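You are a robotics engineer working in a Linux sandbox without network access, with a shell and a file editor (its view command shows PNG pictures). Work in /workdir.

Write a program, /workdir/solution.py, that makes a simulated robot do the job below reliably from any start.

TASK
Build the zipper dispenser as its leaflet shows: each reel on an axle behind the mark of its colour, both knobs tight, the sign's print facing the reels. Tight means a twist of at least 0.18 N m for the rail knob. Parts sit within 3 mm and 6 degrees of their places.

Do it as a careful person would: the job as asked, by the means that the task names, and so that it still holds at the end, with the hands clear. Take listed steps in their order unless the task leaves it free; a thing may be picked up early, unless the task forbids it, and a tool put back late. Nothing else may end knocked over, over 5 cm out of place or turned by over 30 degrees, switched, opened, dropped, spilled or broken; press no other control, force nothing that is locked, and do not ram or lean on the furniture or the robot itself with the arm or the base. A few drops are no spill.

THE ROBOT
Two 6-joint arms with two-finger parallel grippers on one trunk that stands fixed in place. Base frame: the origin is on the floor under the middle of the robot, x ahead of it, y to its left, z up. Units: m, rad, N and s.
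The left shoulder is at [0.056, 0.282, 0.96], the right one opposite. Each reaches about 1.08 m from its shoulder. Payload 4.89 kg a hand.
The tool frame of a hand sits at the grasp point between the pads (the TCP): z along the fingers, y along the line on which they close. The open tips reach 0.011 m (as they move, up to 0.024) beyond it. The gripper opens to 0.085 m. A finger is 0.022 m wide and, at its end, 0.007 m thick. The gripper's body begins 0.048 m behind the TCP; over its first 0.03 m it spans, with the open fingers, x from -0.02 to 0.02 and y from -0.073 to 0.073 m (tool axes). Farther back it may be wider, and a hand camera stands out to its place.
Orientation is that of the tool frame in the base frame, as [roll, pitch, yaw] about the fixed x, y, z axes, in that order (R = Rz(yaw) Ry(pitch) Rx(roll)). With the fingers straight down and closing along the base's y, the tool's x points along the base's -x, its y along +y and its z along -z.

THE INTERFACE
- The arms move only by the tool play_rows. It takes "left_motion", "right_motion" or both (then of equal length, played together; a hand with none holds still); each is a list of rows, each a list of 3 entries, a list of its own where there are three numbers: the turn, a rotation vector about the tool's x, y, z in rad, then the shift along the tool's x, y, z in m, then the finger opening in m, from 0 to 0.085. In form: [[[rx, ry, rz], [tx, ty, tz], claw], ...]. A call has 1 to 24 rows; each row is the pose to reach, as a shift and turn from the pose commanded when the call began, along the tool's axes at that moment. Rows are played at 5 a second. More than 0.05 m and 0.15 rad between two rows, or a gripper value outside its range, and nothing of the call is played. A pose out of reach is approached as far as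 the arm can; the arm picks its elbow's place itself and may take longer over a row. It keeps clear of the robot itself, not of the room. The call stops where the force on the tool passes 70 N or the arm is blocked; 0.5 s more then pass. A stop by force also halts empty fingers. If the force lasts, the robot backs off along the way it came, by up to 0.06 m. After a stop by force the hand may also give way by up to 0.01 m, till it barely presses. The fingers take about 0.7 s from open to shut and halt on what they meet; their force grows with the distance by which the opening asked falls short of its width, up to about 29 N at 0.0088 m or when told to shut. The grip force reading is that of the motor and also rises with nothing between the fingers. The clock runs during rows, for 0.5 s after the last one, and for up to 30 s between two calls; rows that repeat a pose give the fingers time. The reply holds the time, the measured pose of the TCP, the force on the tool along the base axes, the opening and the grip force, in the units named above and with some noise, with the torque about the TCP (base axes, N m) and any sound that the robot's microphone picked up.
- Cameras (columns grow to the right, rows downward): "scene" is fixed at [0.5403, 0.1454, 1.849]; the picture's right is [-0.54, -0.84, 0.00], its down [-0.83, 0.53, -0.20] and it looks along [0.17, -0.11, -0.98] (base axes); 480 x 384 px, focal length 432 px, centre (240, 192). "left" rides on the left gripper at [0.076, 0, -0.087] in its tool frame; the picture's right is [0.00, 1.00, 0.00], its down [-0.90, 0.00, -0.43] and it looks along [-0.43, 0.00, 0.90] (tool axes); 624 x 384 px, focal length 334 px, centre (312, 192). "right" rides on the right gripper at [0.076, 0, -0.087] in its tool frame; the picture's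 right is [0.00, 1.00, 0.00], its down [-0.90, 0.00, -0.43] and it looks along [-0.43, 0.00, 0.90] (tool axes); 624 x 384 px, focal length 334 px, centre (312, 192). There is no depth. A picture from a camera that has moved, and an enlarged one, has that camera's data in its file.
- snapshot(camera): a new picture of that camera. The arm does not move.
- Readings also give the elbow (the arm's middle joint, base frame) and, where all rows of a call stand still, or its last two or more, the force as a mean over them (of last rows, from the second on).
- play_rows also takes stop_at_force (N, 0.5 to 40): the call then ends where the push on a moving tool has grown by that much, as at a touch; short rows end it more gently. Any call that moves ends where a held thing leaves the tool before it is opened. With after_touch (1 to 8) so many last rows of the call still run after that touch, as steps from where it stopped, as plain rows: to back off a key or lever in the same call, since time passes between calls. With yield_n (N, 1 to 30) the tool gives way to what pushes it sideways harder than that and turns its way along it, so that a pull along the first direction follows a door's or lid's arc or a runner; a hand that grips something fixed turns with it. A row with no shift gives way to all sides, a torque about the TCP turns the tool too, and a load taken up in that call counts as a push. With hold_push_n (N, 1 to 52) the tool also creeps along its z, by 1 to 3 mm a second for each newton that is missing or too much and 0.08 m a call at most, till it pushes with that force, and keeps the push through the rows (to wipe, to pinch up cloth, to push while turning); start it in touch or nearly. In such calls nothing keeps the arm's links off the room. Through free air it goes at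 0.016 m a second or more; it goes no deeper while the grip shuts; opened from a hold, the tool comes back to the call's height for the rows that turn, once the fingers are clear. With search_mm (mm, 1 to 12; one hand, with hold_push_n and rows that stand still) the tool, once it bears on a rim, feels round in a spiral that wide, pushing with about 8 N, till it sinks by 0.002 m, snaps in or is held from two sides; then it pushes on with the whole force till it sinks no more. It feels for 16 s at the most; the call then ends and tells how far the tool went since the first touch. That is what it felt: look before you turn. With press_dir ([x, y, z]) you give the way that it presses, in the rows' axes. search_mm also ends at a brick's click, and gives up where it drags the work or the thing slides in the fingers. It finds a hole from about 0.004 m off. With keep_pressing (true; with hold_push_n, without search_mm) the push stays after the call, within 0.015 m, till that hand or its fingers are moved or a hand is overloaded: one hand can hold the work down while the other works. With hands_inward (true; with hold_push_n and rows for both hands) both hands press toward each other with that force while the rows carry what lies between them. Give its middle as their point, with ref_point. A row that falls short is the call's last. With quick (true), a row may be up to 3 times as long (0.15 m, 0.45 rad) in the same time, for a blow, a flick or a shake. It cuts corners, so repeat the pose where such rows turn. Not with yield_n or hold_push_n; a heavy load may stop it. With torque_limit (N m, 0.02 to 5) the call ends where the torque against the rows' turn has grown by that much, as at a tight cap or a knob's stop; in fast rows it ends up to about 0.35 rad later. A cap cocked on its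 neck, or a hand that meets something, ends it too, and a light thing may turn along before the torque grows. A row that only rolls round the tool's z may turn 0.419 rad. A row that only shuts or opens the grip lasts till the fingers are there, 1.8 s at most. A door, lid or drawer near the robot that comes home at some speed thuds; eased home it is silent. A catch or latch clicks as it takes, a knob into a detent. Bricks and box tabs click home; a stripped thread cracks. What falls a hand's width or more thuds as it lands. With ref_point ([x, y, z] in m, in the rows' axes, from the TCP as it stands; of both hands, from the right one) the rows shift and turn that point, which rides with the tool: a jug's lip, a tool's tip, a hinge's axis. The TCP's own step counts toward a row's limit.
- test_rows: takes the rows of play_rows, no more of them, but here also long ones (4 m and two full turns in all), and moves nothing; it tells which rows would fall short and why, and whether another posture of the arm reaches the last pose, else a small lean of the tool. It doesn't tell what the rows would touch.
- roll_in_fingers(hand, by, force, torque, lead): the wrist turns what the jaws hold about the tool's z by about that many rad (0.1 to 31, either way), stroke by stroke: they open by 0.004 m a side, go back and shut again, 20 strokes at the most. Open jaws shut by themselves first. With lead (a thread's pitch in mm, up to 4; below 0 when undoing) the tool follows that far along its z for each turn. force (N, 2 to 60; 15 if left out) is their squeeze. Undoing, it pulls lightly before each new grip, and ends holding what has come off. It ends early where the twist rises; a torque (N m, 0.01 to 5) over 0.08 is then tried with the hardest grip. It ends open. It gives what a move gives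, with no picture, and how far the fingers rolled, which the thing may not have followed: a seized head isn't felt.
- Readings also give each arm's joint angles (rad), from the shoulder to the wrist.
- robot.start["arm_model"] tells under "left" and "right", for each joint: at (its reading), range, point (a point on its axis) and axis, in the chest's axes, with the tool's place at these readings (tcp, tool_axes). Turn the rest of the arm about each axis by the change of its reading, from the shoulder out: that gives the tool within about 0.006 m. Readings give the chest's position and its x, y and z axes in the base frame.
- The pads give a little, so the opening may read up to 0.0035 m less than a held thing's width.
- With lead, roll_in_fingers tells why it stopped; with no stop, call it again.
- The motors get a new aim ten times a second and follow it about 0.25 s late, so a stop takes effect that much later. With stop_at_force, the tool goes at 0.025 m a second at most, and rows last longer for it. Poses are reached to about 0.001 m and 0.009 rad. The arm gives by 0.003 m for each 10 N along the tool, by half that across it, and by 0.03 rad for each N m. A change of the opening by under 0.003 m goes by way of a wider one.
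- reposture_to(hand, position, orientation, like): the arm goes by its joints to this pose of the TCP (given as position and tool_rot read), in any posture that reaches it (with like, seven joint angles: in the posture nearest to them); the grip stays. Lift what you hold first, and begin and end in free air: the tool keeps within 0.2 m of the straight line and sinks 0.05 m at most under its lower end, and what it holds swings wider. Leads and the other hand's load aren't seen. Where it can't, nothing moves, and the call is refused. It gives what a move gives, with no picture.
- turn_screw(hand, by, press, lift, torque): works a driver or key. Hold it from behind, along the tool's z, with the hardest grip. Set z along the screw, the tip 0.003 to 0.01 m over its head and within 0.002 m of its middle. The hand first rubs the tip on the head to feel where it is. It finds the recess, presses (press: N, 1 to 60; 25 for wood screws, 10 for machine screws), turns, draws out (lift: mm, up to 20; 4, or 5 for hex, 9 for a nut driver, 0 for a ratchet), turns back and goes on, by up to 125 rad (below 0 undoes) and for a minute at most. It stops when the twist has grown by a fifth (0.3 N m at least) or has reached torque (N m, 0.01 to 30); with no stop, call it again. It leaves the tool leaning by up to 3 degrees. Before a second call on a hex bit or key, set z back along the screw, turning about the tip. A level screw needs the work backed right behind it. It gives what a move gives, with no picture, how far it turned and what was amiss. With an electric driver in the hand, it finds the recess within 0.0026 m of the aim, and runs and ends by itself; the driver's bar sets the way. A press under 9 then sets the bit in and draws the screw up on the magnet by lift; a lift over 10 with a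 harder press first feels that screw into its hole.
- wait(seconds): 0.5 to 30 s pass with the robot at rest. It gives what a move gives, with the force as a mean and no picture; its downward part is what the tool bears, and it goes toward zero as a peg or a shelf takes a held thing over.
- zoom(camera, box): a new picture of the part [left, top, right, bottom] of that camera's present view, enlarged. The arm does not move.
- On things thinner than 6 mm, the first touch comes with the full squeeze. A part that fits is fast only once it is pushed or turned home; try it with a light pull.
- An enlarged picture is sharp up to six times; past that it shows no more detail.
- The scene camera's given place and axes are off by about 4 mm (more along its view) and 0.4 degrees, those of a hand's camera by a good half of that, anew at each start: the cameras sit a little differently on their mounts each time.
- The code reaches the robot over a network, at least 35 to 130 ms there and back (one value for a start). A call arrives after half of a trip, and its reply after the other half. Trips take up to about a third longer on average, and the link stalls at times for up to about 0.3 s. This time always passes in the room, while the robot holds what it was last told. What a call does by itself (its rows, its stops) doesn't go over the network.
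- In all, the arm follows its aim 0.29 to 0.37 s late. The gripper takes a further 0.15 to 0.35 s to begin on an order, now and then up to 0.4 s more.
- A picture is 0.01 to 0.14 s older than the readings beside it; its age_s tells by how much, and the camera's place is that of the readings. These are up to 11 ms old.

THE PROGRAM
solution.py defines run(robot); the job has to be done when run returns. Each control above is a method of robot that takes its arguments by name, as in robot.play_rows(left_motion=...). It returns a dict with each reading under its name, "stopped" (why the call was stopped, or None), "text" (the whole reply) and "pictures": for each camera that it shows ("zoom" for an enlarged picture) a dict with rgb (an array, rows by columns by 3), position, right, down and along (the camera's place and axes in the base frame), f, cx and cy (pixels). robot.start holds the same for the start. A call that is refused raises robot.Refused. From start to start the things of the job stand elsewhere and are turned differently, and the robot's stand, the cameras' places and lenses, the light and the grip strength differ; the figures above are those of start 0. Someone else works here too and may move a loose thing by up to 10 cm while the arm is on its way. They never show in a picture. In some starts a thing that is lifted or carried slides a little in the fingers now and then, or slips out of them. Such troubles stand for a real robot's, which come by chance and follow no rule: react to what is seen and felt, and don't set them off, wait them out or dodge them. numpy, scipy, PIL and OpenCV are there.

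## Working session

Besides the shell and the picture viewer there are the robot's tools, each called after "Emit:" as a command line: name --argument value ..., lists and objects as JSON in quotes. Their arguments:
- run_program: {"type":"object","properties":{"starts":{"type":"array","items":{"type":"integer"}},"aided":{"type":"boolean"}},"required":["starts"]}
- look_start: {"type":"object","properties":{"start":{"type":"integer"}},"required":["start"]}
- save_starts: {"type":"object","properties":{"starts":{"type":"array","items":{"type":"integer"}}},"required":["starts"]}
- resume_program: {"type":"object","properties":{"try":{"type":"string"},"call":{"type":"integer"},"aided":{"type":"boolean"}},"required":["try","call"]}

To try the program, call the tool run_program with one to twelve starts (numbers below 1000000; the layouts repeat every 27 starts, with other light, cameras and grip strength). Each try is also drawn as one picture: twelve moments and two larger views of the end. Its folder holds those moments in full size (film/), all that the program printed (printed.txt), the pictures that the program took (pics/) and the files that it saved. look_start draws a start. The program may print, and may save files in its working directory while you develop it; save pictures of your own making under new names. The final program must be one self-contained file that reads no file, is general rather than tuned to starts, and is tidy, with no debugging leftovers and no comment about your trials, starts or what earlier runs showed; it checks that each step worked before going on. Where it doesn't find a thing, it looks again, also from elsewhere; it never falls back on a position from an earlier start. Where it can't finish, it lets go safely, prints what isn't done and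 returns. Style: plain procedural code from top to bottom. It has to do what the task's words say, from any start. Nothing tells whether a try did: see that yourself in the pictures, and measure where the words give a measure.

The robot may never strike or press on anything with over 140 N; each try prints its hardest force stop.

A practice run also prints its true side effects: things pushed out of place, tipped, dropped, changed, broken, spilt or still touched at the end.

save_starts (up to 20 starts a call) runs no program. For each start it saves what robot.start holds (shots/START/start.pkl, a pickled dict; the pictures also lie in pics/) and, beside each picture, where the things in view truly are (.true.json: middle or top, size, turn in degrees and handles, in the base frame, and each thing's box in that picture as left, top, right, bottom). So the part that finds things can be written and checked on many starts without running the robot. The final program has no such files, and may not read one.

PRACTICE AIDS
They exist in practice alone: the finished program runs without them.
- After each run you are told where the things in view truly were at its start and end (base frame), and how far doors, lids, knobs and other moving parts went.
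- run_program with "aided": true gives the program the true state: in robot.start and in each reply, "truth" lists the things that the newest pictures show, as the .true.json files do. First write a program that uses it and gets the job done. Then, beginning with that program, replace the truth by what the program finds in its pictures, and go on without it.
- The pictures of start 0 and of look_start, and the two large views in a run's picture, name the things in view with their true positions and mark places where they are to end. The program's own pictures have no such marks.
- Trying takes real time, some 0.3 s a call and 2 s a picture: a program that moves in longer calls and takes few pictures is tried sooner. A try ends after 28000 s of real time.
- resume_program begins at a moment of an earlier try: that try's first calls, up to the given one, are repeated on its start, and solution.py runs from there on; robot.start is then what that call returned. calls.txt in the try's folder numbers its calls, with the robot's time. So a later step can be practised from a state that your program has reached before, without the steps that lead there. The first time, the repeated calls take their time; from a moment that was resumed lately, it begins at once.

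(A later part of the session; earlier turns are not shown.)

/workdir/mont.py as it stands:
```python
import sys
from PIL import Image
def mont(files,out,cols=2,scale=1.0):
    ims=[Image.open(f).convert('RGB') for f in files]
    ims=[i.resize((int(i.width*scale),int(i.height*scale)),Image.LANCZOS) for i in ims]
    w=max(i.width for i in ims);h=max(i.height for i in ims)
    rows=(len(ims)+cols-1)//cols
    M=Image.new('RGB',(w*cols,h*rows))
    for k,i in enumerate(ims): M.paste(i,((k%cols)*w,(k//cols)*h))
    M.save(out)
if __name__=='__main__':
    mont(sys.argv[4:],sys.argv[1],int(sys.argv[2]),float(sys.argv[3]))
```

View /tmp/a.png

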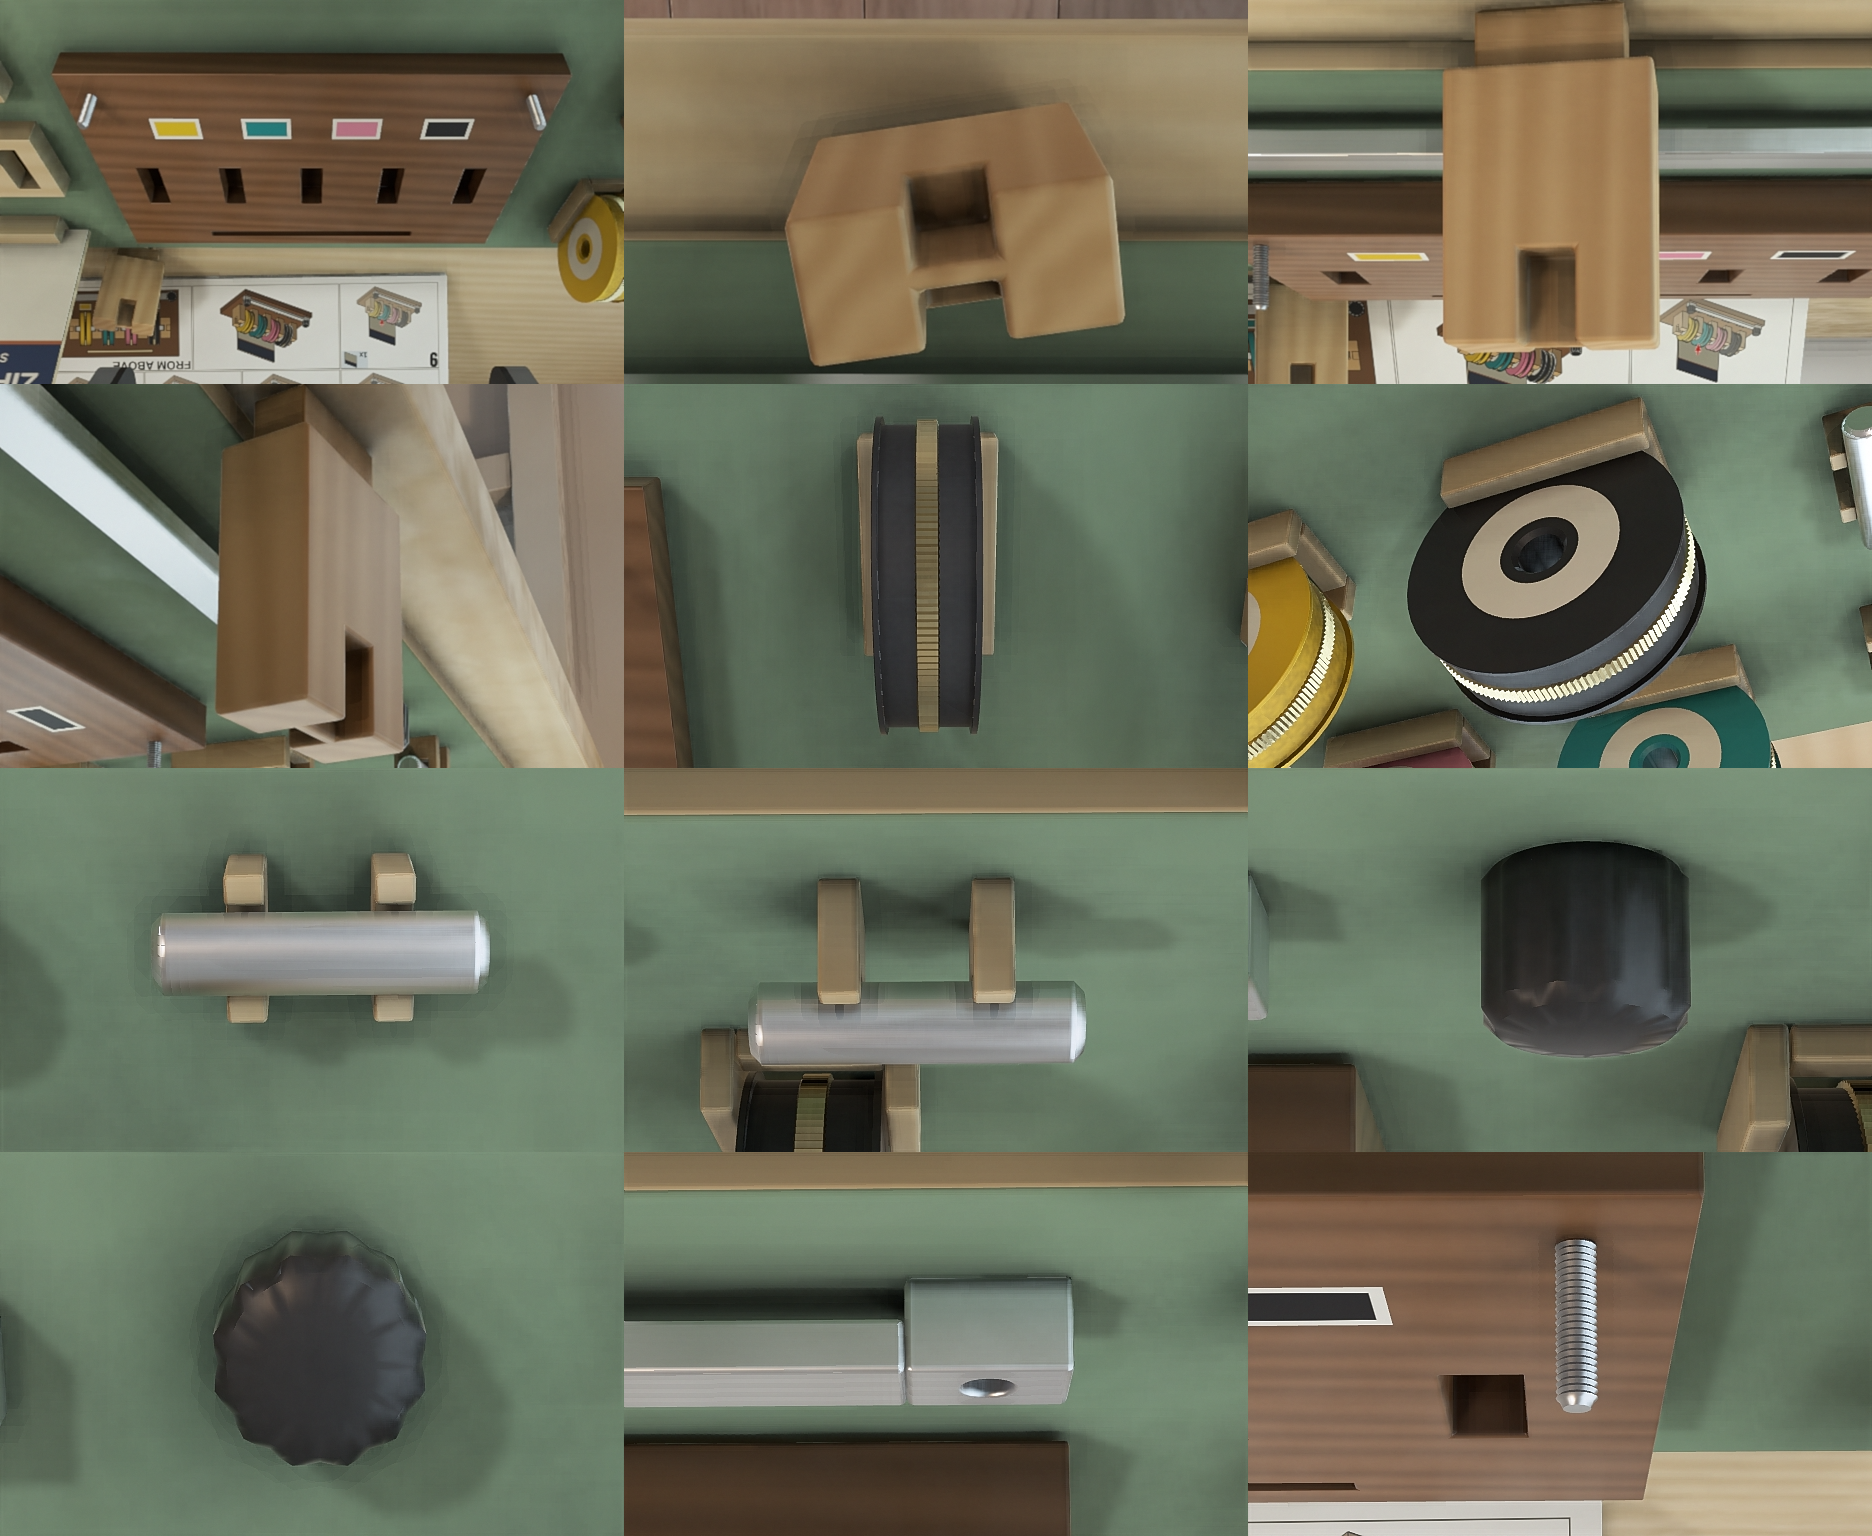

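```bash
cd /workdir/dev; cat > lib1.py <<'EOF'
import numpy as np, time, pickle
import cv2
from scipy.spatial.transform import Rotation as Rot
S = {}
def pose(R=None,p=(0,0,0)):
    T=np.eye(4)
    if R is not None: T[:3,:3]=R
    T[:3,3]=p
    return T
def inv(T): return pose(T[:3,:3].T,-T[:3,:3].T@T[:3,3])
def rv(v): return Rot.from_rotvec(v).as_matrix()
def unit(v):
    v=np.asarray(v,float); return v/np.linalg.norm(v,axis=-1,keepdims=True)
def apply(T,P): return np.asarray(P)@T[:3,:3].T+T[:3,3]
def tool(h):
    r=S['r']; return pose(Rot.from_euler('xyz',r[h+'_tool_rot']).as_matrix(),r[h+'_position'])
def joints(h): return np.array(S['r'][h+'_joint angles'],float)[[0,1,3,4,5,6]]
def call(name,**kw):
    r=getattr(S['robot'],name)(**kw)
    if 'left_position' in r or 'right_position' in r: S['r']={**S['r'],**r}
    return r
UP,FORE,SIDE,W2,W3=0.425,0.392,0.134,0.1,0.242
ROOT=np.array([0.06,-0.42,0.96])
RANGE=np.array([[-2.96706, 2.96706], [-1.65806, 1.95477], [0.03491, 2.86234], [-1.15192, 4.76475], [-2.96706, 2.96706], [-3.05433, 3.05433]])
MIR=np.diag([1.,-1,1,1])
def ik(h,G):
    G=np.asarray(G)
    if h=='left': G=MIR@G@MIR
    z=G[...,:3,2];x=G[...,:3,0]
    p=G[...,:3,3]-W3*z-ROOT
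    q1=np.arctan2(p[...,1],p[...,0])-np.arcsin(np.clip(SIDE/np.hypot(p[...,0],p[...,1]),-1,1))
    er=np.stack([np.cos(q1),np.sin(q1),0*q1],-1); el=np.stack([-np.sin(q1),np.cos(q1),0*q1],-1)
    a=unit(np.cross(z,el)+1e-9)
    w=p-W2*a; r=(w*er).sum(-1);hh=w[...,2]
    c=(r*r+hh*hh-UP**2-FORE**2)/(2*UP*FORE)
    q3=np.arccos(np.clip(c,-1,1))
    q2=np.arctan2(r,hh)-np.arctan2(FORE*np.sin(q3),UP+FORE*np.cos(q3))
    q4=q2+q3+np.arctan2(a[...,2],(a*er).sum(-1))
    q5=np.arccos(np.clip((z*el).sum(-1),-1,1))
    q6=np.arctan2((np.cross(x,a)*z).sum(-1),-(a*x).sum(-1))
    q=np.stack([q1,q2,q3,q4,q5,q6],-1)
    ok=np.all((q>RANGE[:,0]+0.08)&(q<RANGE[:,1]-0.08),-1)&(q3>0.3)&(np.abs(q5-np.pi/2)<1.25)
    return q,ok
def fk(h,q):
    q1,q2,q3,q4,q5,q6=q
    er=np.array([np.cos(q1),np.sin(q1),0]);el=np.array([-np.sin(q1),np.cos(q1),0]);ez=np.array([0,0,1.])
    e=ROOT+UP*(np.sin(q2)*er+np.cos(q2)*ez)
    w=e+FORE*(np.sin(q2+q3)*er+np.cos(q2+q3)*ez)
    f=q4-q2-q3; a=np.cos(f)*er+np.sin(f)*ez
    z=np.sin(q5)*np.cross(el,a)+np.cos(q5)*el
    x=-np.cos(q6)*a-np.sin(q6)*np.cross(z,a)
    T=pose(np.c_[x,np.cross(z,x),z],w+SIDE*el+W2*a+W3*z)
    return MIR@T@MIR if h=='left' else T
def rows_of(T0,Ts,claw):
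    out=[]
    for T in Ts:
        D=inv(T0)@T
        out.append([Rot.from_matrix(D[:3,:3]).as_rotvec().tolist(),D[:3,3].tolist(),float(claw)])
    return out
def play(h,Ts,**kw):
    for i in range(0,len(Ts),24):
        r=call('play_rows',**{h+'_motion':rows_of(tool(h),Ts[i:i+24],S['claw'][h])},**kw)
        if r['stopped']: print('stopped',r['stopped']); break
    return r
def goto(h,G,claw=None,**kw):
    if claw is not None: S['claw'][h]=claw
    q0=joints(h);q1,ok=ik(h,G)
    if not ok:
        print('no ik',h,G[:3,3]); return None
    A=tool(h)
    n=1
    while True:
        Ts=[]
        for s in np.arange(1,n+1)/n:
            T=fk(h,q0+(q1-q0)*s); T[2,3]=max(T[2,3],A[2,3]+(G[2,3]-A[2,3])*s); Ts.append(T)
        Ts[-1]=G
        P=[A]+Ts
        if all(np.linalg.norm(a[:3,3]-b[:3,3])<0.04 and Rot.from_matrix(a[:3,:3].T@b[:3,:3]).magnitude()<0.13 for a,b in zip(P,P[1:])): break
        n+=1
    return play(h,Ts+[G],**kw)
def line(h,G,claw=None,step=0.02,astep=0.1,extra=1,**kw):
    if claw is not None: S['claw'][h]=claw
    A=tool(h); w=Rot.from_matrix(A[:3,:3].T@G[:3,:3]).as_rotvec()
    n=int(max(1,np.ceil(np.linalg.norm(G[:3,3]-A[:3,3])/step),np.ceil(np.linalg.norm(w)/astep)))
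    Ts=[pose(A[:3,:3]@rv(w*s),A[:3,3]+(G[:3,3]-A[:3,3])*s) for s in np.arange(1,n+1)/n]+[G]*extra
    return play(h,Ts,**kw)
DOWN=np.diag([-1.,1,-1])
def Rz(a): return rv([0,0,a])
def Ry(a): return rv([0,a,0])
def Rx(a): return rv([a,0,0])
CAM=pose(np.c_[[0,1,0],[-0.9033,0,-0.4291],[-0.4291,0,0.9033]],[0.076,0,-0.087])
def view_poses(eye,target,lift=0.2):
    z=unit(np.array(target)-eye); x=unit(np.cross([1,0,0.01],z))
    R=np.c_[x,np.cross(z,x),z]
    return np.array([pose(R@Rz(a)@Rx(-lift),eye)@inv(CAM) for a in np.arange(24)*np.pi/12])
def view(h,eye,target,q6=None,lift=0.2):
    G=view_poses(np.array(eye,float),target,lift); q,ok=ik(h,G)
    if not ok.any(): print('no view',h,eye); return None
    q0=joints(h)
    c=np.abs(q-q0).sum(1) if q6 is None else np.abs(q[:,5]-q6)
    return goto(h,G[np.argmin(c+1e3*~ok)])
def shot(h,k=1,c=(312,124),tag=''):
    if k==1: p=call('snapshot',camera=h)['pictures'][h]
    else:
        w,hh=624/k,384/k
        l=min(max(c[0]-w/2,0),624-w);t=min(max(c[1]-hh/2,0),384-hh)
        p=call('zoom',camera=h,box=[l,t,l+w,t+hh])['pictures']['zoom']
    p=dict(p,cam=h,tag=tag,tool=tool(h) if h!='scene' else None)
    S['shots'].append(p); return p
def dump(name='shots.pkl'):
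    pickle.dump(S['shots'],open(name,'wb'))
def init(robot):
    S['robot']=robot;S['r']=dict(robot.start);S['shots']=[]
    S['claw']={h:float(min(0.085,robot.start[h+'_grip_width'])) for h in ('left','right')}
EOF
python3 - <<'EOF'
import pickle,sys
sys.path.insert(0,'/workdir/dev')
from lib1 import *
for s in (0,1,5):
    st=pickle.load(open(f'/workdir/shots/{s}/start.pkl','rb')); S['r']=st
    for h in ('left','right'):
        print(np.round(ik(h,tool(h))[0]-joints(h),4), np.abs(fk(h,joints(h))-tool(h)).max())
G=view_poses(np.array([0.8,0,1.1]),[0.8,0.05,0.75])[3]@CAM
p=apply(inv(G),[0.8,0.05,0.75]);print(334*p[:2]/p[2]+[312,192])
EOF
cat > e2.py <<'EOF'
def run(robot):
    init(robot); t0=time.time()
    ref=[t for t in robot.start['truth'] if t['name'].startswith('black')][0]['centre']
    B=np.array([ref[0]+0.066,ref[1]-0.225,0.77])
    park={'left':pose(DOWN,[0.45,0.55,1.1]),'right':pose(DOWN,[0.45,-0.55,1.1])}
    goto('left',park['left'],0.0)
    S['claw']['right']=0.0
    for h,s in (('right',-1),('left',1)):
        for d,q6 in [((-0.2,0.05,0.28),0),((-0.05,0.2,0.28),-1.5),((-0.02,0.05,0.33),-2.8),((-0.12,0.12,0.3),1.5),((0.0,0.1,0.32),2.8),((-0.2,-0.08,0.26),0.5)]:
            if view(h,B+np.array(d)*[1,s,1],B,q6) is not None: shot(h,1.5,tag='cal')
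        ys=np.arange(-0.55,0.01,0.11) if h=='right' else np.arange(0.06,0.45,0.12)
        for i,y in enumerate(ys):
            for x in [-0.2,-0.08,0.04,0.16][::(-1)**i]:
                e=B+[x,y,0.36]
                if view(h,e,B+[x*0.8,y,0],lift=0.1) is not None: shot(h,1,tag='survey')
        goto(h,park[h])
    print(time.time()-t0)
    dump()
EOF
cat lib1.py e2.py > ../solution.py
```

```text
[ 0.0011  0.0001 -0.0012 -0.001  -0.0008  0.0015] 0.0007962469241148535
[ 0.0002  0.0011 -0.0001 -0.0015 -0.0017 -0.0002] 0.0029212789067894858
[ 0.0002 -0.0004 -0.0009 -0.0013 -0.0006 -0.0004] 0.0006088229753612832
[ 0.0002 -0.0008 -0.      0.0002  0.0004  0.0018] 0.001592816831918389
[-0.0006 -0.0003  0.0002  0.0008 -0.0008  0.0008] 0.001407509900506381
[-0.0005  0.0008  0.0008 -0.0004 -0.0006  0.0001] 0.002005900885079991
[312.         124.29484814]
```

Emit:
run_program --starts '[0,1,4,5,6,7,8,9,10]' --aided true

```text
start 0: the program ran to its end; ended at 143 s after 105 calls; force stops 0; side effects: none; picture: runs/004_start0/film.png
truly, at the start (base frame, m): slotted upright middle [0.724, -0.367, 0.781], turned 57.0 degrees; slotted upright middle [0.813, -0.349, 0.781], turned 94.0 degrees; slotted upright middle [0.938, -0.091, 0.781], turned -18.0 degrees; slotted upright middle [0.608, 0.055, 0.781], turned 8.0 degrees; slotted upright middle [0.647, -0.321, 0.79], turned 159.0 degrees; reel axle middle [0.653, 0.408, 0.767], turned 180.0 degrees; black zipper tape reel middle [0.744, 0.298, 0.791], turned 180.0 degrees; reel axle middle [0.653, 0.318, 0.767], turned 180.0 degrees; pink zipper tape reel middle [0.863, 0.418, 0.791], turned 180.0 degrees; reel axle middle [0.647, -0.142, 0.767], turned 180.0 degrees; teal zipper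 tape reel middle [0.745, 0.418, 0.791], turned 180.0 degrees; reel axle middle [0.647, -0.232, 0.767], turned 180.0 degrees; yellow zipper tape reel middle [0.862, 0.298, 0.791], turned 180.0 degrees; guide rail middle [0.657, 0.073, 0.756], turned -90.0 degrees; header sign middle [0.894, -0.197, 0.828], turned -90.0 degrees; rail knob middle [0.654, 0.253, 0.759], turned -90.0 degrees
truly, at the end (base frame, m): slotted upright middle [0.724, -0.367, 0.781], turned 57.0 degrees; slotted upright middle [0.813, -0.349, 0.781], turned 94.0 degrees; slotted upright middle [0.938, -0.091, 0.781], turned -18.0 degrees; slotted upright middle [0.608, 0.055, 0.781], turned 8.0 degrees; slotted upright middle [0.647, -0.321, 0.79], turned 159.0 degrees; reel axle middle [0.653, 0.408, 0.767], turned 180.0 degrees; black zipper tape reel middle [0.744, 0.298, 0.791], turned 180.0 degrees; reel axle middle [0.653, 0.318, 0.767], turned 180.0 degrees; pink zipper tape reel middle [0.863, 0.418, 0.791], turned 180.0 degrees; reel axle middle [0.647, -0.142, 0.767], turned 180.0 degrees; teal zipper tape reel middle [0.745, 0.418, 0.791], turned 180.0 degrees; reel axle middle [0.647, -0.232, 0.767], turned 180.0 degrees; yellow zipper tape reel middle [0.862, 0.298, 0.791], turned 180.0 degrees; guide rail middle [0.657, 0.073, 0.756], turned -90.0 degrees; header sign middle [0.894, -0.197, 0.828], turned -90.0 degrees; rail knob middle [0.654, 0.253, 0.759], turned -90.0 degrees
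no view right [ 0.97  -0.037  1.13 ]
no view right [0.97  0.073 1.13 ]
123.32346177101135

start 1: the program ran to its end; ended at 148 s after 101 calls; force stops 0; side effects: none; picture: runs/004_start1/film.png
truly, at the start (base frame, m): slotted upright middle [1.035, -0.314, 0.781], turned 148.0 degrees; slotted upright middle [0.987, -0.389, 0.781], turned 164.0 degrees; slotted upright middle [0.86, -0.407, 0.791], turned -16.0 degrees; slotted upright middle [0.652, -0.191, 0.781], turned 14.0 degrees; slotted upright middle [0.77, -0.426, 0.79], turned 58.0 degrees; reel axle middle [0.703, 0.308, 0.767], turned 180.0 degrees; black zipper tape reel middle [0.794, 0.198, 0.791], turned 180.0 degrees; reel axle middle [0.703, 0.218, 0.767], turned 180.0 degrees; pink zipper tape reel middle [0.912, 0.318, 0.791], turned 180.0 degrees; reel axle middle [0.697, -0.242, 0.767], turned 180.0 degrees; teal zipper tape reel middle [0.794, 0.318, 0.791], turned 180.0 degrees; reel axle middle [0.697, -0.332, 0.767], turned 180.0 degrees; yellow zipper tape reel middle [0.912, 0.198, 0.791], turned 180.0 degrees; guide rail middle [0.707, -0.027, 0.756], turned -90.0 degrees; header sign middle [0.944, -0.297, 0.828], turned -90.0 degrees; rail knob middle [0.704, 0.153, 0.759], turned -90.0 degrees
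truly, at the end (base frame, m): slotted upright middle [1.035, -0.314, 0.781], turned 148.0 degrees; slotted upright middle [0.987, -0.389, 0.781], turned 164.0 degrees; slotted upright middle [0.86, -0.407, 0.791], turned -16.0 degrees; slotted upright middle [0.652, -0.191, 0.781], turned 14.0 degrees; slotted upright middle [0.77, -0.426, 0.79], turned 58.0 degrees; reel axle middle [0.703, 0.308, 0.767], turned 180.0 degrees; black zipper tape reel middle [0.794, 0.198, 0.791], turned 180.0 degrees; reel axle middle [0.703, 0.218, 0.767], turned 180.0 degrees; pink zipper tape reel middle [0.912, 0.318, 0.791], turned 180.0 degrees; reel axle middle [0.697, -0.242, 0.767], turned 180.0 degrees; teal zipper tape reel middle [0.794, 0.318, 0.791], turned 180.0 degrees; reel axle middle [0.697, -0.332, 0.767], turned 180.0 degrees; yellow zipper tape reel middle [0.912, 0.198, 0.791], turned 180.0 degrees; guide rail middle [0.707, -0.027, 0.756], turned -90.0 degrees; header sign middle [0.944, -0.297, 0.828], turned -90.0 degrees; rail knob middle [0.704, 0.153, 0.759], turned -90.0 degrees
stopped stopped in row 11 (left hand): the arm was blocked; the commanded pose is now the measured one
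no view right [ 1.02  -0.137  1.13 ]
no view right [ 1.02  -0.027  1.13 ]
no view left [1.02  0.033 1.13 ]
no view left [1.02  0.153 1.13 ]
stopped stopped in row 8 (left hand): the arm was blocked (forearm on something outside); the commanded pose is now the measured one
134.95148921012878

start 4: the program ran to its end; ended at 147 s after 105 calls; force stops 0; side effects: none; picture: runs/004_start4/film.png
truly, at the start (base frame, m): slotted upright middle [0.81, -0.45, 0.781], turned 10.0 degrees; slotted upright middle [0.719, -0.463, 0.781], turned 135.0 degrees; slotted upright middle [0.951, -0.143, 0.76], turned 28.0 degrees; slotted upright middle [0.945, -0.298, 0.781], turned -21.0 degrees; slotted upright middle [0.602, -0.141, 0.781], turned -179.0 degrees; reel axle middle [0.652, 0.308, 0.767], turned 180.0 degrees; black zipper tape reel middle [0.744, 0.198, 0.791], turned -180.0 degrees; reel axle middle [0.652, 0.218, 0.767], turned -180.0 degrees; pink zipper tape reel middle [0.862, 0.318, 0.791], turned -180.0 degrees; reel axle middle [0.647, -0.242, 0.767], turned -180.0 degrees; teal zipper tape reel middle [0.744, 0.318, 0.791], turned -180.0 degrees; reel axle middle [0.647, -0.332, 0.767], turned 180.0 degrees; yellow zipper tape reel middle [0.862, 0.198, 0.791], turned -180.0 degrees; guide rail middle [0.657, -0.027, 0.756], turned -90.0 degrees; header sign middle [0.894, -0.297, 0.828], turned -90.0 degrees; rail knob middle [0.654, 0.153, 0.759], turned -90.0 degrees
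truly, at the end (base frame, m): slotted upright middle [0.81, -0.45, 0.781], turned 10.0 degrees; slotted upright middle [0.719, -0.463, 0.781], turned 135.0 degrees; slotted upright middle [0.951, -0.143, 0.76], turned 28.0 degrees; slotted upright middle [0.945, -0.298, 0.781], turned -21.0 degrees; slotted upright middle [0.602, -0.141, 0.781], turned -179.0 degrees; reel axle middle [0.652, 0.308, 0.767], turned 180.0 degrees; black zipper tape reel middle [0.744, 0.198, 0.791], turned -180.0 degrees; reel axle middle [0.652, 0.218, 0.767], turned -180.0 degrees; pink zipper tape reel middle [0.862, 0.318, 0.791], turned -180.0 degrees; reel axle middle [0.647, -0.242, 0.767], turned -180.0 degrees; teal zipper tape reel middle [0.744, 0.318, 0.791], turned -180.0 degrees; reel axle middle [0.647, -0.332, 0.767], turned 180.0 degrees; yellow zipper tape reel middle [0.862, 0.198, 0.791], turned -180.0 degrees; guide rail middle [0.657, -0.027, 0.756], turned -90.0 degrees; header sign middle [0.894, -0.297, 0.828], turned -90.0 degrees; rail knob middle [0.654, 0.153, 0.759], turned -90.0 degrees
stopped stopped in row 8 (left hand): the arm was blocked (forearm on something outside); the commanded pose is now the measured one
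no view right [ 0.97  -0.027  1.13 ]
no view left [0.97  0.033 1.13 ]
stopped stopped in row 5 (left hand): the arm was blocked (forearm on something outside); the commanded pose is now the measured one
stopped stopped in row 3 (left hand): the arm was blocked (forearm on something outside); the commanded pose is now the measured one
stopped stopped in row 4 (left hand): the arm was blocked (forearm on something outside); the commanded pose is now the measured one
stopped stopped in row 4 (left hand): the arm was blocked (forearm on something outside); the commanded pose is now the measured one
stopped stopped in row 3 (left hand): the arm was blocked (forearm on something outside); the commanded pose is now the measured one
157.62348985671997

start 5: the program ran to its end; ended at 139 s after 105 calls; force stops 0; side effects: none; picture: runs/004_start5/film.png
truly, at the start (base frame, m): slotted upright middle [0.973, -0.247, 0.781], turned -64.0 degrees; slotted upright middle [0.738, -0.366, 0.781], turned -97.0 degrees; slotted upright middle [0.642, -0.303, 0.79], turned 91.0 degrees; slotted upright middle [0.717, -0.132, 0.792], turned -90.0 degrees; slotted upright middle [0.742, -0.245, 0.778], turned -85.0 degrees; reel axle middle [0.653, 0.408, 0.767], turned 180.0 degrees; black zipper tape reel middle [0.744, 0.298, 0.791], turned 180.0 degrees; reel axle middle [0.653, 0.318, 0.767], turned 180.0 degrees; pink zipper tape reel middle [0.863, 0.418, 0.791], turned 180.0 degrees; reel axle middle [0.647, -0.142, 0.767], turned 180.0 degrees; teal zipper tape reel middle [0.745, 0.418, 0.791], turned 180.0 degrees; reel axle middle [0.647, -0.232, 0.767], turned 180.0 degrees; yellow zipper tape reel middle [0.862, 0.298, 0.791], turned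 180.0 degrees; guide rail middle [0.657, 0.073, 0.756], turned -90.0 degrees; header sign middle [0.894, -0.197, 0.828], turned -90.0 degrees; rail knob middle [0.654, 0.253, 0.759], turned -90.0 degrees
truly, at the end (base frame, m): slotted upright middle [0.973, -0.247, 0.781], turned -64.0 degrees; slotted upright middle [0.738, -0.366, 0.781], turned -97.0 degrees; slotted upright middle [0.642, -0.303, 0.79], turned 91.0 degrees; slotted upright middle [0.717, -0.132, 0.792], turned -90.0 degrees; slotted upright middle [0.742, -0.245, 0.778], turned -85.0 degrees; reel axle middle [0.653, 0.408, 0.767], turned 180.0 degrees; black zipper tape reel middle [0.744, 0.298, 0.791], turned 180.0 degrees; reel axle middle [0.653, 0.318, 0.767], turned 180.0 degrees; pink zipper tape reel middle [0.863, 0.418, 0.791], turned 180.0 degrees; reel axle middle [0.647, -0.142, 0.767], turned 180.0 degrees; teal zipper tape reel middle [0.745, 0.418, 0.791], turned 180.0 degrees; reel axle middle [0.647, -0.232, 0.767], turned 180.0 degrees; yellow zipper tape reel middle [0.862, 0.298, 0.791], turned 180.0 degrees; guide rail middle [0.657, 0.073, 0.756], turned -90.0 degrees; header sign middle [0.894, -0.197, 0.828], turned -90.0 degrees; rail knob middle [0.654, 0.253, 0.759], turned -90.0 degrees
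no view right [ 0.97  -0.037  1.13 ]
no view right [0.97  0.073 1.13 ]
130.42847228050232

start 6: the program ran to its end; ended at 138 s after 105 calls; force stops 0; side effects: none; picture: runs/004_start6/film.png
truly, at the start (base frame, m): slotted upright middle [0.607, -0.332, 0.781], turned 34.0 degrees; slotted upright middle [0.859, -0.31, 0.79], turned 76.0 degrees; slotted upright middle [0.969, -0.037, 0.779], turned -78.0 degrees; slotted upright middle [0.656, -0.398, 0.752], turned -118.0 degrees; reel axle middle [0.653, 0.408, 0.767], turned 180.0 degrees; black zipper tape reel middle [0.744, 0.298, 0.791], turned 180.0 degrees; reel axle middle [0.653, 0.318, 0.767], turned 180.0 degrees; pink zipper tape reel middle [0.863, 0.418, 0.791], turned 180.0 degrees; reel axle middle [0.647, -0.142, 0.767], turned 180.0 degrees; teal zipper tape reel middle [0.745, 0.418, 0.791], turned 180.0 degrees; reel axle middle [0.647, -0.232, 0.767], turned 180.0 degrees; yellow zipper tape reel middle [0.862, 0.298, 0.791], turned 180.0 degrees; guide rail middle [0.657, 0.073, 0.756], turned -90.0 degrees; header sign middle [0.894, -0.197, 0.828], turned -90.0 degrees; rail knob middle [0.654, 0.253, 0.759], turned -90.0 degrees; rail knob middle [0.717, -0.272, 0.759], turned -90.0 degrees
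truly, at the end (base frame, m): slotted upright middle [0.607, -0.332, 0.781], turned 34.0 degrees; slotted upright middle [0.859, -0.31, 0.79], turned 76.0 degrees; slotted upright middle [0.969, -0.037, 0.779], turned -78.0 degrees; slotted upright middle [0.656, -0.398, 0.752], turned -118.0 degrees; reel axle middle [0.653, 0.408, 0.767], turned 180.0 degrees; black zipper tape reel middle [0.744, 0.298, 0.791], turned 180.0 degrees; reel axle middle [0.653, 0.318, 0.767], turned 180.0 degrees; pink zipper tape reel middle [0.863, 0.418, 0.791], turned 180.0 degrees; reel axle middle [0.647, -0.142, 0.767], turned 180.0 degrees; teal zipper tape reel middle [0.745, 0.418, 0.791], turned 180.0 degrees; reel axle middle [0.647, -0.232, 0.767], turned 180.0 degrees; yellow zipper tape reel middle [0.862, 0.298, 0.791], turned 180.0 degrees; guide rail middle [0.657, 0.073, 0.756], turned -90.0 degrees; header sign middle [0.894, -0.197, 0.828], turned -90.0 degrees; rail knob middle [0.654, 0.253, 0.759], turned -90.0 degrees; rail knob middle [0.717, -0.272, 0.759], turned -90.0 degrees
no view right [ 0.97  -0.037  1.13 ]
no view right [0.97  0.073 1.13 ]
150.02841663360596

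start 7: the program ran to its end; ended at 134 s after 105 calls; force stops 0; side effects: none; picture: runs/004_start7/film.png
truly, at the start (base frame, m): slotted upright middle [0.953, -0.28, 0.781], turned 70.0 degrees; slotted upright middle [0.707, -0.446, 0.781], turned 94.0 degrees; slotted upright middle [0.957, -0.034, 0.754], turned -125.0 degrees; slotted upright middle [0.717, -0.232, 0.792], turned -90.0 degrees; slotted upright middle [0.862, -0.364, 0.788], turned 170.0 degrees; reel axle middle [0.653, 0.308, 0.767], turned 180.0 degrees; black zipper tape reel middle [0.744, 0.198, 0.791], turned 180.0 degrees; reel axle middle [0.653, 0.218, 0.767], turned 180.0 degrees; pink zipper tape reel middle [0.862, 0.318, 0.791], turned 180.0 degrees; reel axle middle [0.647, -0.242, 0.767], turned 180.0 degrees; teal zipper tape reel middle [0.744, 0.318, 0.791], turned 180.0 degrees; reel axle middle [0.647, -0.332, 0.767], turned 180.0 degrees; yellow zipper tape reel middle [0.862, 0.198, 0.791], turned 180.0 degrees; guide rail middle [0.657, -0.027, 0.756], turned -90.0 degrees; header sign middle [0.897, -0.297, 0.828], turned -90.0 degrees; rail knob middle [0.654, 0.153, 0.759], turned -90.0 degrees
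truly, at the end (base frame, m): slotted upright middle [0.953, -0.28, 0.781], turned 70.0 degrees; slotted upright middle [0.707, -0.446, 0.781], turned 94.0 degrees; slotted upright middle [0.957, -0.034, 0.754], turned -125.0 degrees; slotted upright middle [0.717, -0.232, 0.792], turned -90.0 degrees; slotted upright middle [0.862, -0.364, 0.788], turned 170.0 degrees; reel axle middle [0.653, 0.308, 0.767], turned 180.0 degrees; black zipper tape reel middle [0.744, 0.198, 0.791], turned 180.0 degrees; reel axle middle [0.653, 0.218, 0.767], turned 180.0 degrees; pink zipper tape reel middle [0.862, 0.318, 0.791], turned 180.0 degrees; reel axle middle [0.647, -0.242, 0.767], turned 180.0 degrees; teal zipper tape reel middle [0.744, 0.318, 0.791], turned 180.0 degrees; reel axle middle [0.647, -0.332, 0.767], turned 180.0 degrees; yellow zipper tape reel middle [0.862, 0.198, 0.791], turned 180.0 degrees; guide rail middle [0.657, -0.027, 0.756], turned -90.0 degrees; header sign middle [0.897, -0.297, 0.828], turned -90.0 degrees; rail knob middle [0.654, 0.153, 0.759], turned -90.0 degrees
stopped stopped in row 10 (left hand): the arm was blocked (forearm on something outside); the commanded pose is now the measured one
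no view right [ 0.97  -0.027  1.13 ]
no view left [0.97  0.033 1.13 ]
stopped stopped in row 5 (left hand): the arm was blocked (forearm on something outside); the commanded pose is now the measured one
stopped stopped in row 3 (left hand): the arm was blocked (forearm on something outside); the commanded pose is now the measured one
stopped stopped in row 3 (left hand): the arm was blocked (forearm on something outside); the commanded pose is now the measured one
stopped stopped in row 3 (left hand): the arm was blocked; the commanded pose is now the measured one
stopped stopped in row 3 (left hand): the arm was blocked; the commanded pose is now the measured one
157.34913110733032

start 8: the program ran to its end; ended at 145 s after 105 calls; force stops 0; side effects: none; picture: runs/004_start8/film.png
truly, at the start (base frame, m): slotted upright middle [0.891, -0.316, 0.79], turned -90.0 degrees; slotted upright middle [0.747, -0.079, 0.786], turned -89.0 degrees; slotted upright middle [0.753, -0.347, 0.758], turned -90.0 degrees; slotted upright middle [0.658, -0.3, 0.79], turned 175.0 degrees; slotted upright middle [0.717, -0.197, 0.792], turned -90.0 degrees; reel axle middle [0.653, 0.408, 0.767], turned 180.0 degrees; black zipper tape reel middle [0.744, 0.298, 0.791], turned 180.0 degrees; reel axle middle [0.653, 0.318, 0.767], turned 180.0 degrees; pink zipper tape reel middle [0.863, 0.418, 0.791], turned 180.0 degrees; reel axle middle [0.647, -0.142, 0.767], turned 180.0 degrees; teal zipper tape reel middle [0.745, 0.418, 0.791], turned 180.0 degrees; reel axle middle [0.647, -0.232, 0.767], turned 180.0 degrees; yellow zipper tape reel middle [0.862, 0.298, 0.791], turned 180.0 degrees; guide rail middle [0.602, -0.083, 0.747], turned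 93.0 degrees; header sign middle [0.894, -0.197, 0.828], turned -90.0 degrees; rail knob middle [0.654, 0.253, 0.759], turned -90.0 degrees
truly, at the end (base frame, m): slotted upright middle [0.891, -0.316, 0.79], turned -90.0 degrees; slotted upright middle [0.747, -0.079, 0.786], turned -89.0 degrees; slotted upright middle [0.753, -0.347, 0.758], turned -90.0 degrees; slotted upright middle [0.658, -0.3, 0.79], turned 175.0 degrees; slotted upright middle [0.717, -0.197, 0.792], turned -90.0 degrees; reel axle middle [0.653, 0.408, 0.767], turned 180.0 degrees; black zipper tape reel middle [0.744, 0.298, 0.791], turned 180.0 degrees; reel axle middle [0.653, 0.318, 0.767], turned 180.0 degrees; pink zipper tape reel middle [0.863, 0.418, 0.791], turned 180.0 degrees; reel axle middle [0.647, -0.142, 0.767], turned 180.0 degrees; teal zipper tape reel middle [0.745, 0.418, 0.791], turned 180.0 degrees; reel axle middle [0.647, -0.232, 0.767], turned 180.0 degrees; yellow zipper tape reel middle [0.862, 0.298, 0.791], turned 180.0 degrees; guide rail middle [0.602, -0.083, 0.747], turned 93.0 degrees; header sign middle [0.894, -0.197, 0.828], turned -90.0 degrees; rail knob middle [0.654, 0.253, 0.759], turned -90.0 degrees
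no view right [ 0.97  -0.037  1.13 ]
no view right [0.97  0.073 1.13 ]
148.94079899787903

start 9: the program ran to its end; ended at 138 s after 105 calls; force stops 0; side effects: none; picture: runs/004_start9/film.png
truly, at the start (base frame, m): slotted upright middle [0.706, -0.363, 0.781], turned -105.0 degrees; slotted upright middle [0.802, -0.197, 0.792], turned -90.0 degrees; slotted upright middle [0.945, -0.201, 0.781], turned -9.0 degrees; slotted upright middle [0.861, -0.126, 0.787], turned 177.0 degrees; slotted upright middle [0.717, -0.197, 0.792], turned -90.0 degrees; reel axle middle [0.653, 0.408, 0.767], turned 180.0 degrees; black zipper tape reel middle [0.744, 0.298, 0.791], turned 180.0 degrees; reel axle middle [0.653, 0.318, 0.767], turned 180.0 degrees; pink zipper tape reel middle [0.863, 0.418, 0.791], turned 180.0 degrees; reel axle middle [0.647, -0.142, 0.767], turned 180.0 degrees; teal zipper tape reel middle [0.745, 0.418, 0.791], turned 180.0 degrees; reel axle middle [0.647, -0.232, 0.767], turned 180.0 degrees; yellow zipper tape reel middle [0.862, 0.298, 0.791], turned 180.0 degrees; guide rail middle [0.657, 0.073, 0.756], turned -90.0 degrees; header sign middle [0.897, -0.197, 0.828], turned -90.0 degrees; rail knob middle [0.654, 0.253, 0.759], turned -90.0 degrees
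truly, at the end (base frame, m): slotted upright middle [0.706, -0.363, 0.781], turned -105.0 degrees; slotted upright middle [0.802, -0.197, 0.792], turned -90.0 degrees; slotted upright middle [0.945, -0.201, 0.781], turned -9.0 degrees; slotted upright middle [0.861, -0.126, 0.787], turned 177.0 degrees; slotted upright middle [0.717, -0.197, 0.792], turned -90.0 degrees; reel axle middle [0.653, 0.408, 0.767], turned 180.0 degrees; black zipper tape reel middle [0.744, 0.298, 0.791], turned 180.0 degrees; reel axle middle [0.653, 0.318, 0.767], turned 180.0 degrees; pink zipper tape reel middle [0.863, 0.418, 0.791], turned 180.0 degrees; reel axle middle [0.647, -0.142, 0.767], turned 180.0 degrees; teal zipper tape reel middle [0.745, 0.418, 0.791], turned 180.0 degrees; reel axle middle [0.647, -0.232, 0.767], turned 180.0 degrees; yellow zipper tape reel middle [0.862, 0.298, 0.791], turned 180.0 degrees; guide rail middle [0.657, 0.073, 0.756], turned -90.0 degrees; header sign middle [0.897, -0.197, 0.828], turned -90.0 degrees; rail knob middle [0.654, 0.253, 0.759], turned -90.0 degrees
no view right [ 0.97  -0.037  1.13 ]
no view right [0.97  0.073 1.13 ]
149.12491822242737

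start 10: the program ran to its end; ended at 146 s after 105 calls; force stops 0; side effects: none; picture: runs/004_start10/film.png
truly, at the start (base frame, m): slotted upright middle [0.802, -0.359, 0.781], turned 125.0 degrees; slotted upright middle [0.964, 0.059, 0.757], turned 172.0 degrees; slotted upright middle [0.69, -0.402, 0.752], turned -73.0 degrees; slotted upright middle [0.851, -0.271, 0.791], turned -100.0 degrees; slotted upright middle [0.952, -0.242, 0.781], turned -120.0 degrees; reel axle middle [0.653, 0.408, 0.767], turned 180.0 degrees; black zipper tape reel middle [0.744, 0.298, 0.791], turned 180.0 degrees; reel axle middle [0.653, 0.318, 0.767], turned 180.0 degrees; pink zipper tape reel middle [0.863, 0.418, 0.791], turned 180.0 degrees; reel axle middle [0.646, -0.142, 0.767], turned 0.0 degrees; teal zipper tape reel middle [0.745, 0.418, 0.791], turned 180.0 degrees; reel axle middle [0.646, -0.232, 0.767], turned 0.0 degrees; yellow zipper tape reel middle [0.862, 0.298, 0.791], turned 180.0 degrees; guide rail middle [0.657, 0.073, 0.756], turned -90.0 degrees; header sign middle [0.894, -0.197, 0.828], turned -90.0 degrees; rail knob middle [0.654, 0.253, 0.759], turned -90.0 degrees
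truly, at the end (base frame, m): slotted upright middle [0.802, -0.359, 0.781], turned 125.0 degrees; slotted upright middle [0.964, 0.059, 0.757], turned 172.0 degrees; slotted upright middle [0.69, -0.402, 0.752], turned -73.0 degrees; slotted upright middle [0.851, -0.271, 0.791], turned -100.0 degrees; slotted upright middle [0.952, -0.242, 0.781], turned -120.0 degrees; reel axle middle [0.653, 0.408, 0.767], turned 180.0 degrees; black zipper tape reel middle [0.744, 0.298, 0.791], turned 180.0 degrees; reel axle middle [0.653, 0.318, 0.767], turned 180.0 degrees; pink zipper tape reel middle [0.863, 0.418, 0.791], turned 180.0 degrees; reel axle middle [0.646, -0.142, 0.767], turned 0.0 degrees; teal zipper tape reel middle [0.745, 0.418, 0.791], turned 180.0 degrees; reel axle middle [0.646, -0.232, 0.767], turned 0.0 degrees; yellow zipper tape reel middle [0.862, 0.298, 0.791], turned 180.0 degrees; guide rail middle [0.657, 0.073, 0.756], turned -90.0 degrees; header sign middle [0.894, -0.197, 0.828], turned -90.0 degrees; rail knob middle [0.654, 0.253, 0.759], turned -90.0 degrees
no view right [ 0.97  -0.037  1.13 ]
no view right [0.97  0.073 1.13 ]
162.90143203735352
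```

```bash
cd /workdir/runs; ls; du -sh .; df -h /workdir
```

```text
001_start0
003_start0
004_start0
004_start1
004_start10
004_start4
004_start5
004_start6
004_start7
004_start8
004_start9
515M	.
Filesystem      Size  Used Avail Use% Mounted on
/dev/vda        252G  1.9G   80G   3% /
```

```bash
cd /workdir/runs/004_start4; grep -n -i "block" calls.txt | cut -c1-200| head; sed -n 55,75p calls.txt | cut -c1-150; python3 ../../mont.py /tmp/a.png 3 1.0 film/{00,01,07,08,09,10}*.png ../004_start10/film/{00,07,08}*.png
```

```text
55 76.7 s play_rows
56 76.8 s snapshot
57 78.8 s play_rows
58 78.9 s snapshot
59 80.8 s play_rows
60 80.9 s snapshot
61 85.5 s play_rows
62 89.9 s play_rows
63 90.0 s zoom
64 93.1 s play_rows
65 93.2 s zoom
66 96.4 s play_rows
67 96.5 s zoom
68 102.1 s play_rows
69 105.4 s play_rows
70 105.5 s zoom
71 108.7 s play_rows
72 108.8 s zoom
73 114.4 s play_rows
74 114.5 s zoom
75 116.9 s play_rows
```

View /tmp/a.png

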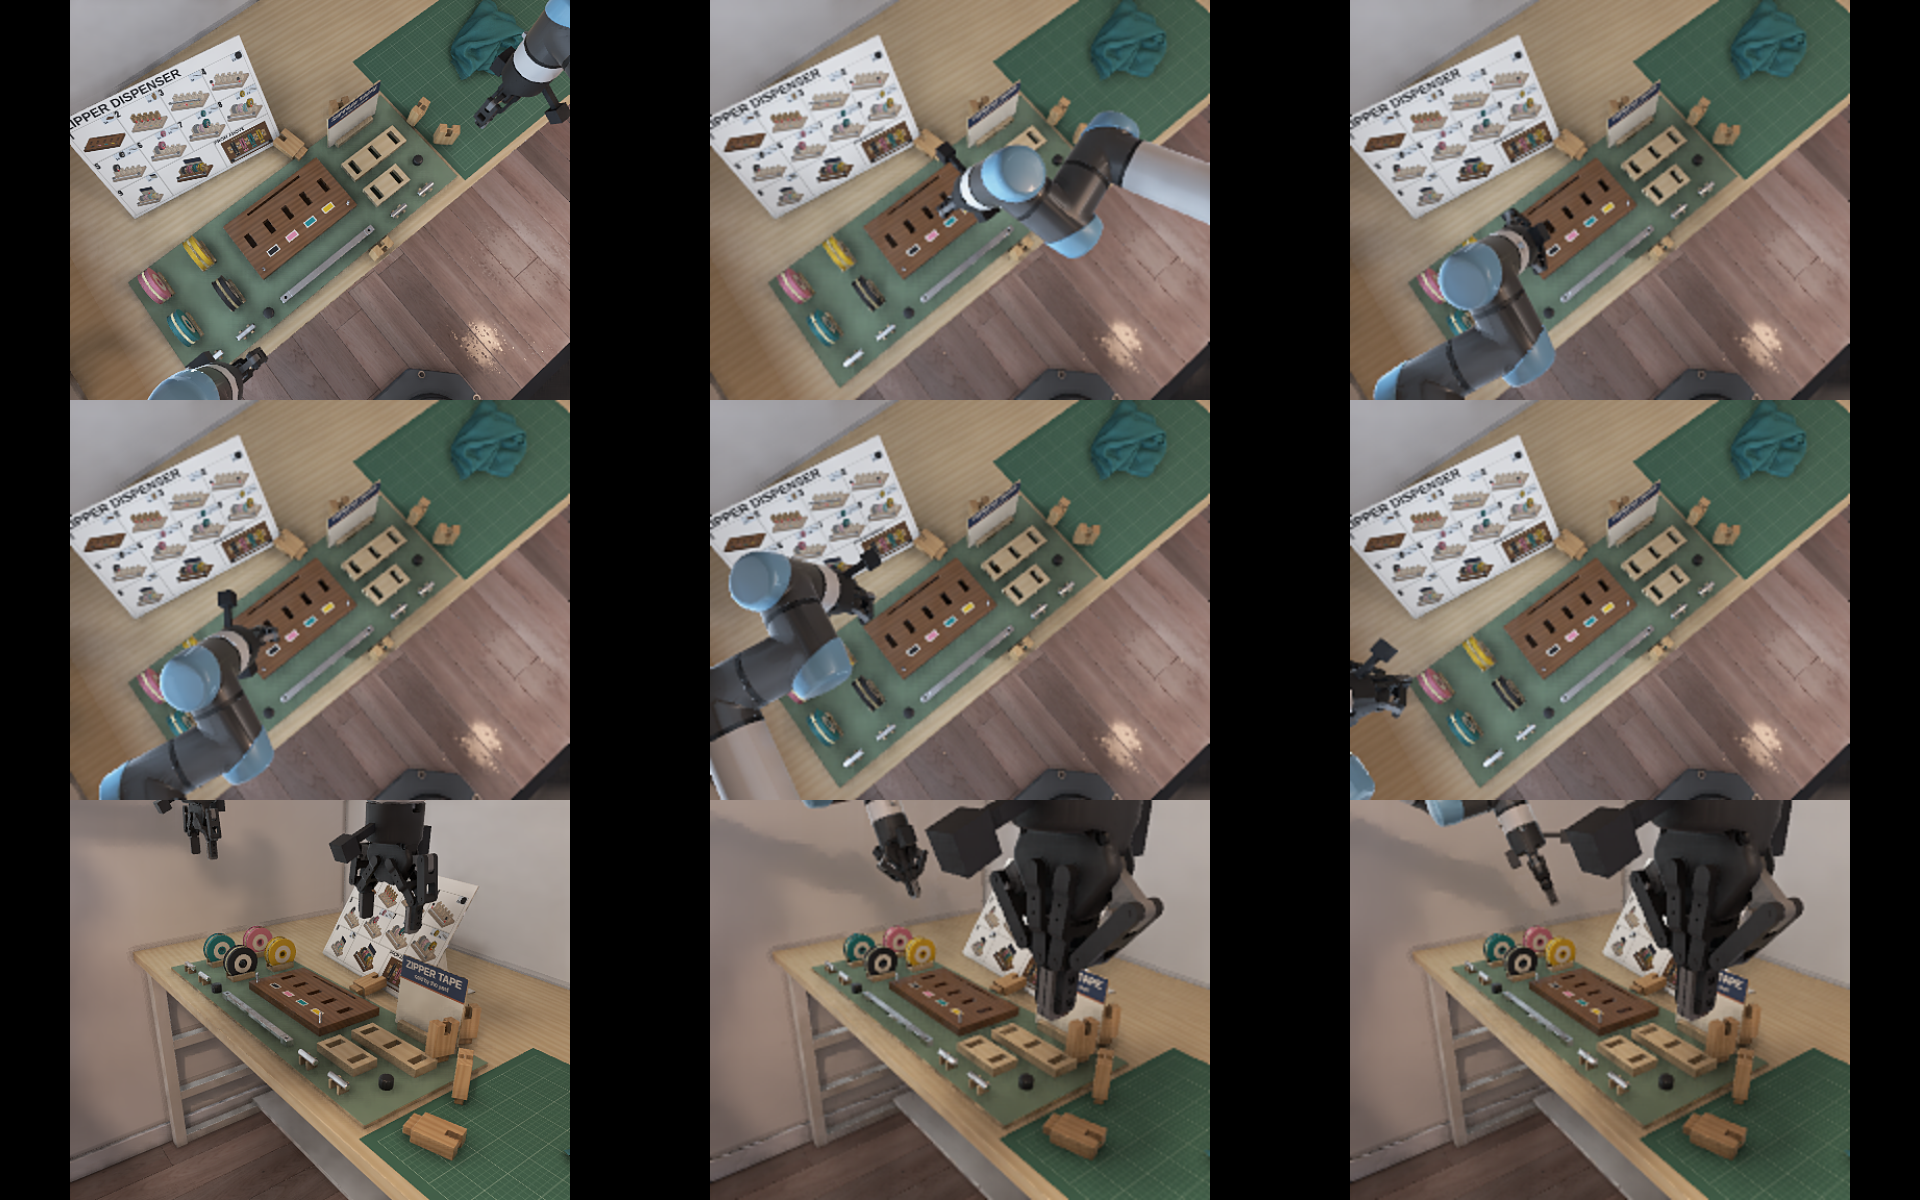

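```bash
cd /workdir/dev; cat > off.py <<'EOF'
from lib1 import *
from PIL import Image
def load(run):
    import glob
    V=pickle.load(open(glob.glob(f'/workdir/runs/{run}/shots.pkl')[0],'rb'))
    for v in V:
        U,_,Vt=np.linalg.svd(np.c_[v['right'],v['down'],v['along']])
        v['T0']=pose(U@Vt,v['position']); v['T']=v['T0'].copy()
        v['K']=np.array([[v['f'],0,v['cx']-0.5],[0,v['f'],v['cy']-0.5],[0,0,1]])
    return V
def proj(v,P):
    q=apply(inv(v['T']),P)@v['K'].T
    return q[...,:2]/q[...,2:]
def ortho(v,x0,x1,y0,y1,z,res):
    xs=np.arange(x1,x0,-res);ys=np.arange(y1,y0,-res)
    P=np.stack(np.broadcast_arrays(xs[:,None],ys[None,:],z),-1)
    uv=proj(v,P).astype(np.float32)
    return cv2.remap(v['rgb'],uv[...,0],uv[...,1],cv2.INTER_CUBIC)
def grid(im,x1,y1,res,step):
    im=im.copy()
    for k in range(0,im.shape[0],int(round(step/res))):
        im[k,:12]=255; cv2.putText(im,f'{x1-k*res:.3f}',(14,k+4),0,0.35,(255,255,0))
    for k in range(0,im.shape[1],int(round(step/res))):
        im[:12,k]=255; cv2.putText(im,f'{y1-k*res:.3f}',(k-14,24),0,0.35,(255,255,0))
    return im
def save(ims,cols=1,name='/tmp/a.png'):
    w=max(i.shape[1] for i in ims);h=max(i.shape[0] for i in ims)
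    M=np.zeros((h*((len(ims)+cols-1)//cols),w*cols,3),np.uint8)
    for k,i in enumerate(ims):
        if i.ndim==2: i=np.dstack([i]*3)
        M[(k//cols)*h:(k//cols)*h+i.shape[0],(k%cols)*w:(k%cols)*w+i.shape[1]]=i
    Image.fromarray(M).save(name)
EOF
python3 - <<'EOF'
from off import *
V=load('004_start0')
c=[v for v in V if v['tag']=='cal']
save([grid(ortho(c[2],0.71,0.91,-0.09,0.23,0.769,0.00025),0.91,0.23,0.00025,0.02)])
s=[v for v in V if v['tag']=='survey']
save([s[i]['rgb'] for i in (4,9,11,13,-1,-3)],3,'/tmp/b.png')
print([np.round(s[i]['position'],3) for i in (-1,-3)])
EOF
```

```text
[array([0.613, 0.496, 1.132]), array([0.85 , 0.491, 1.129])]
```

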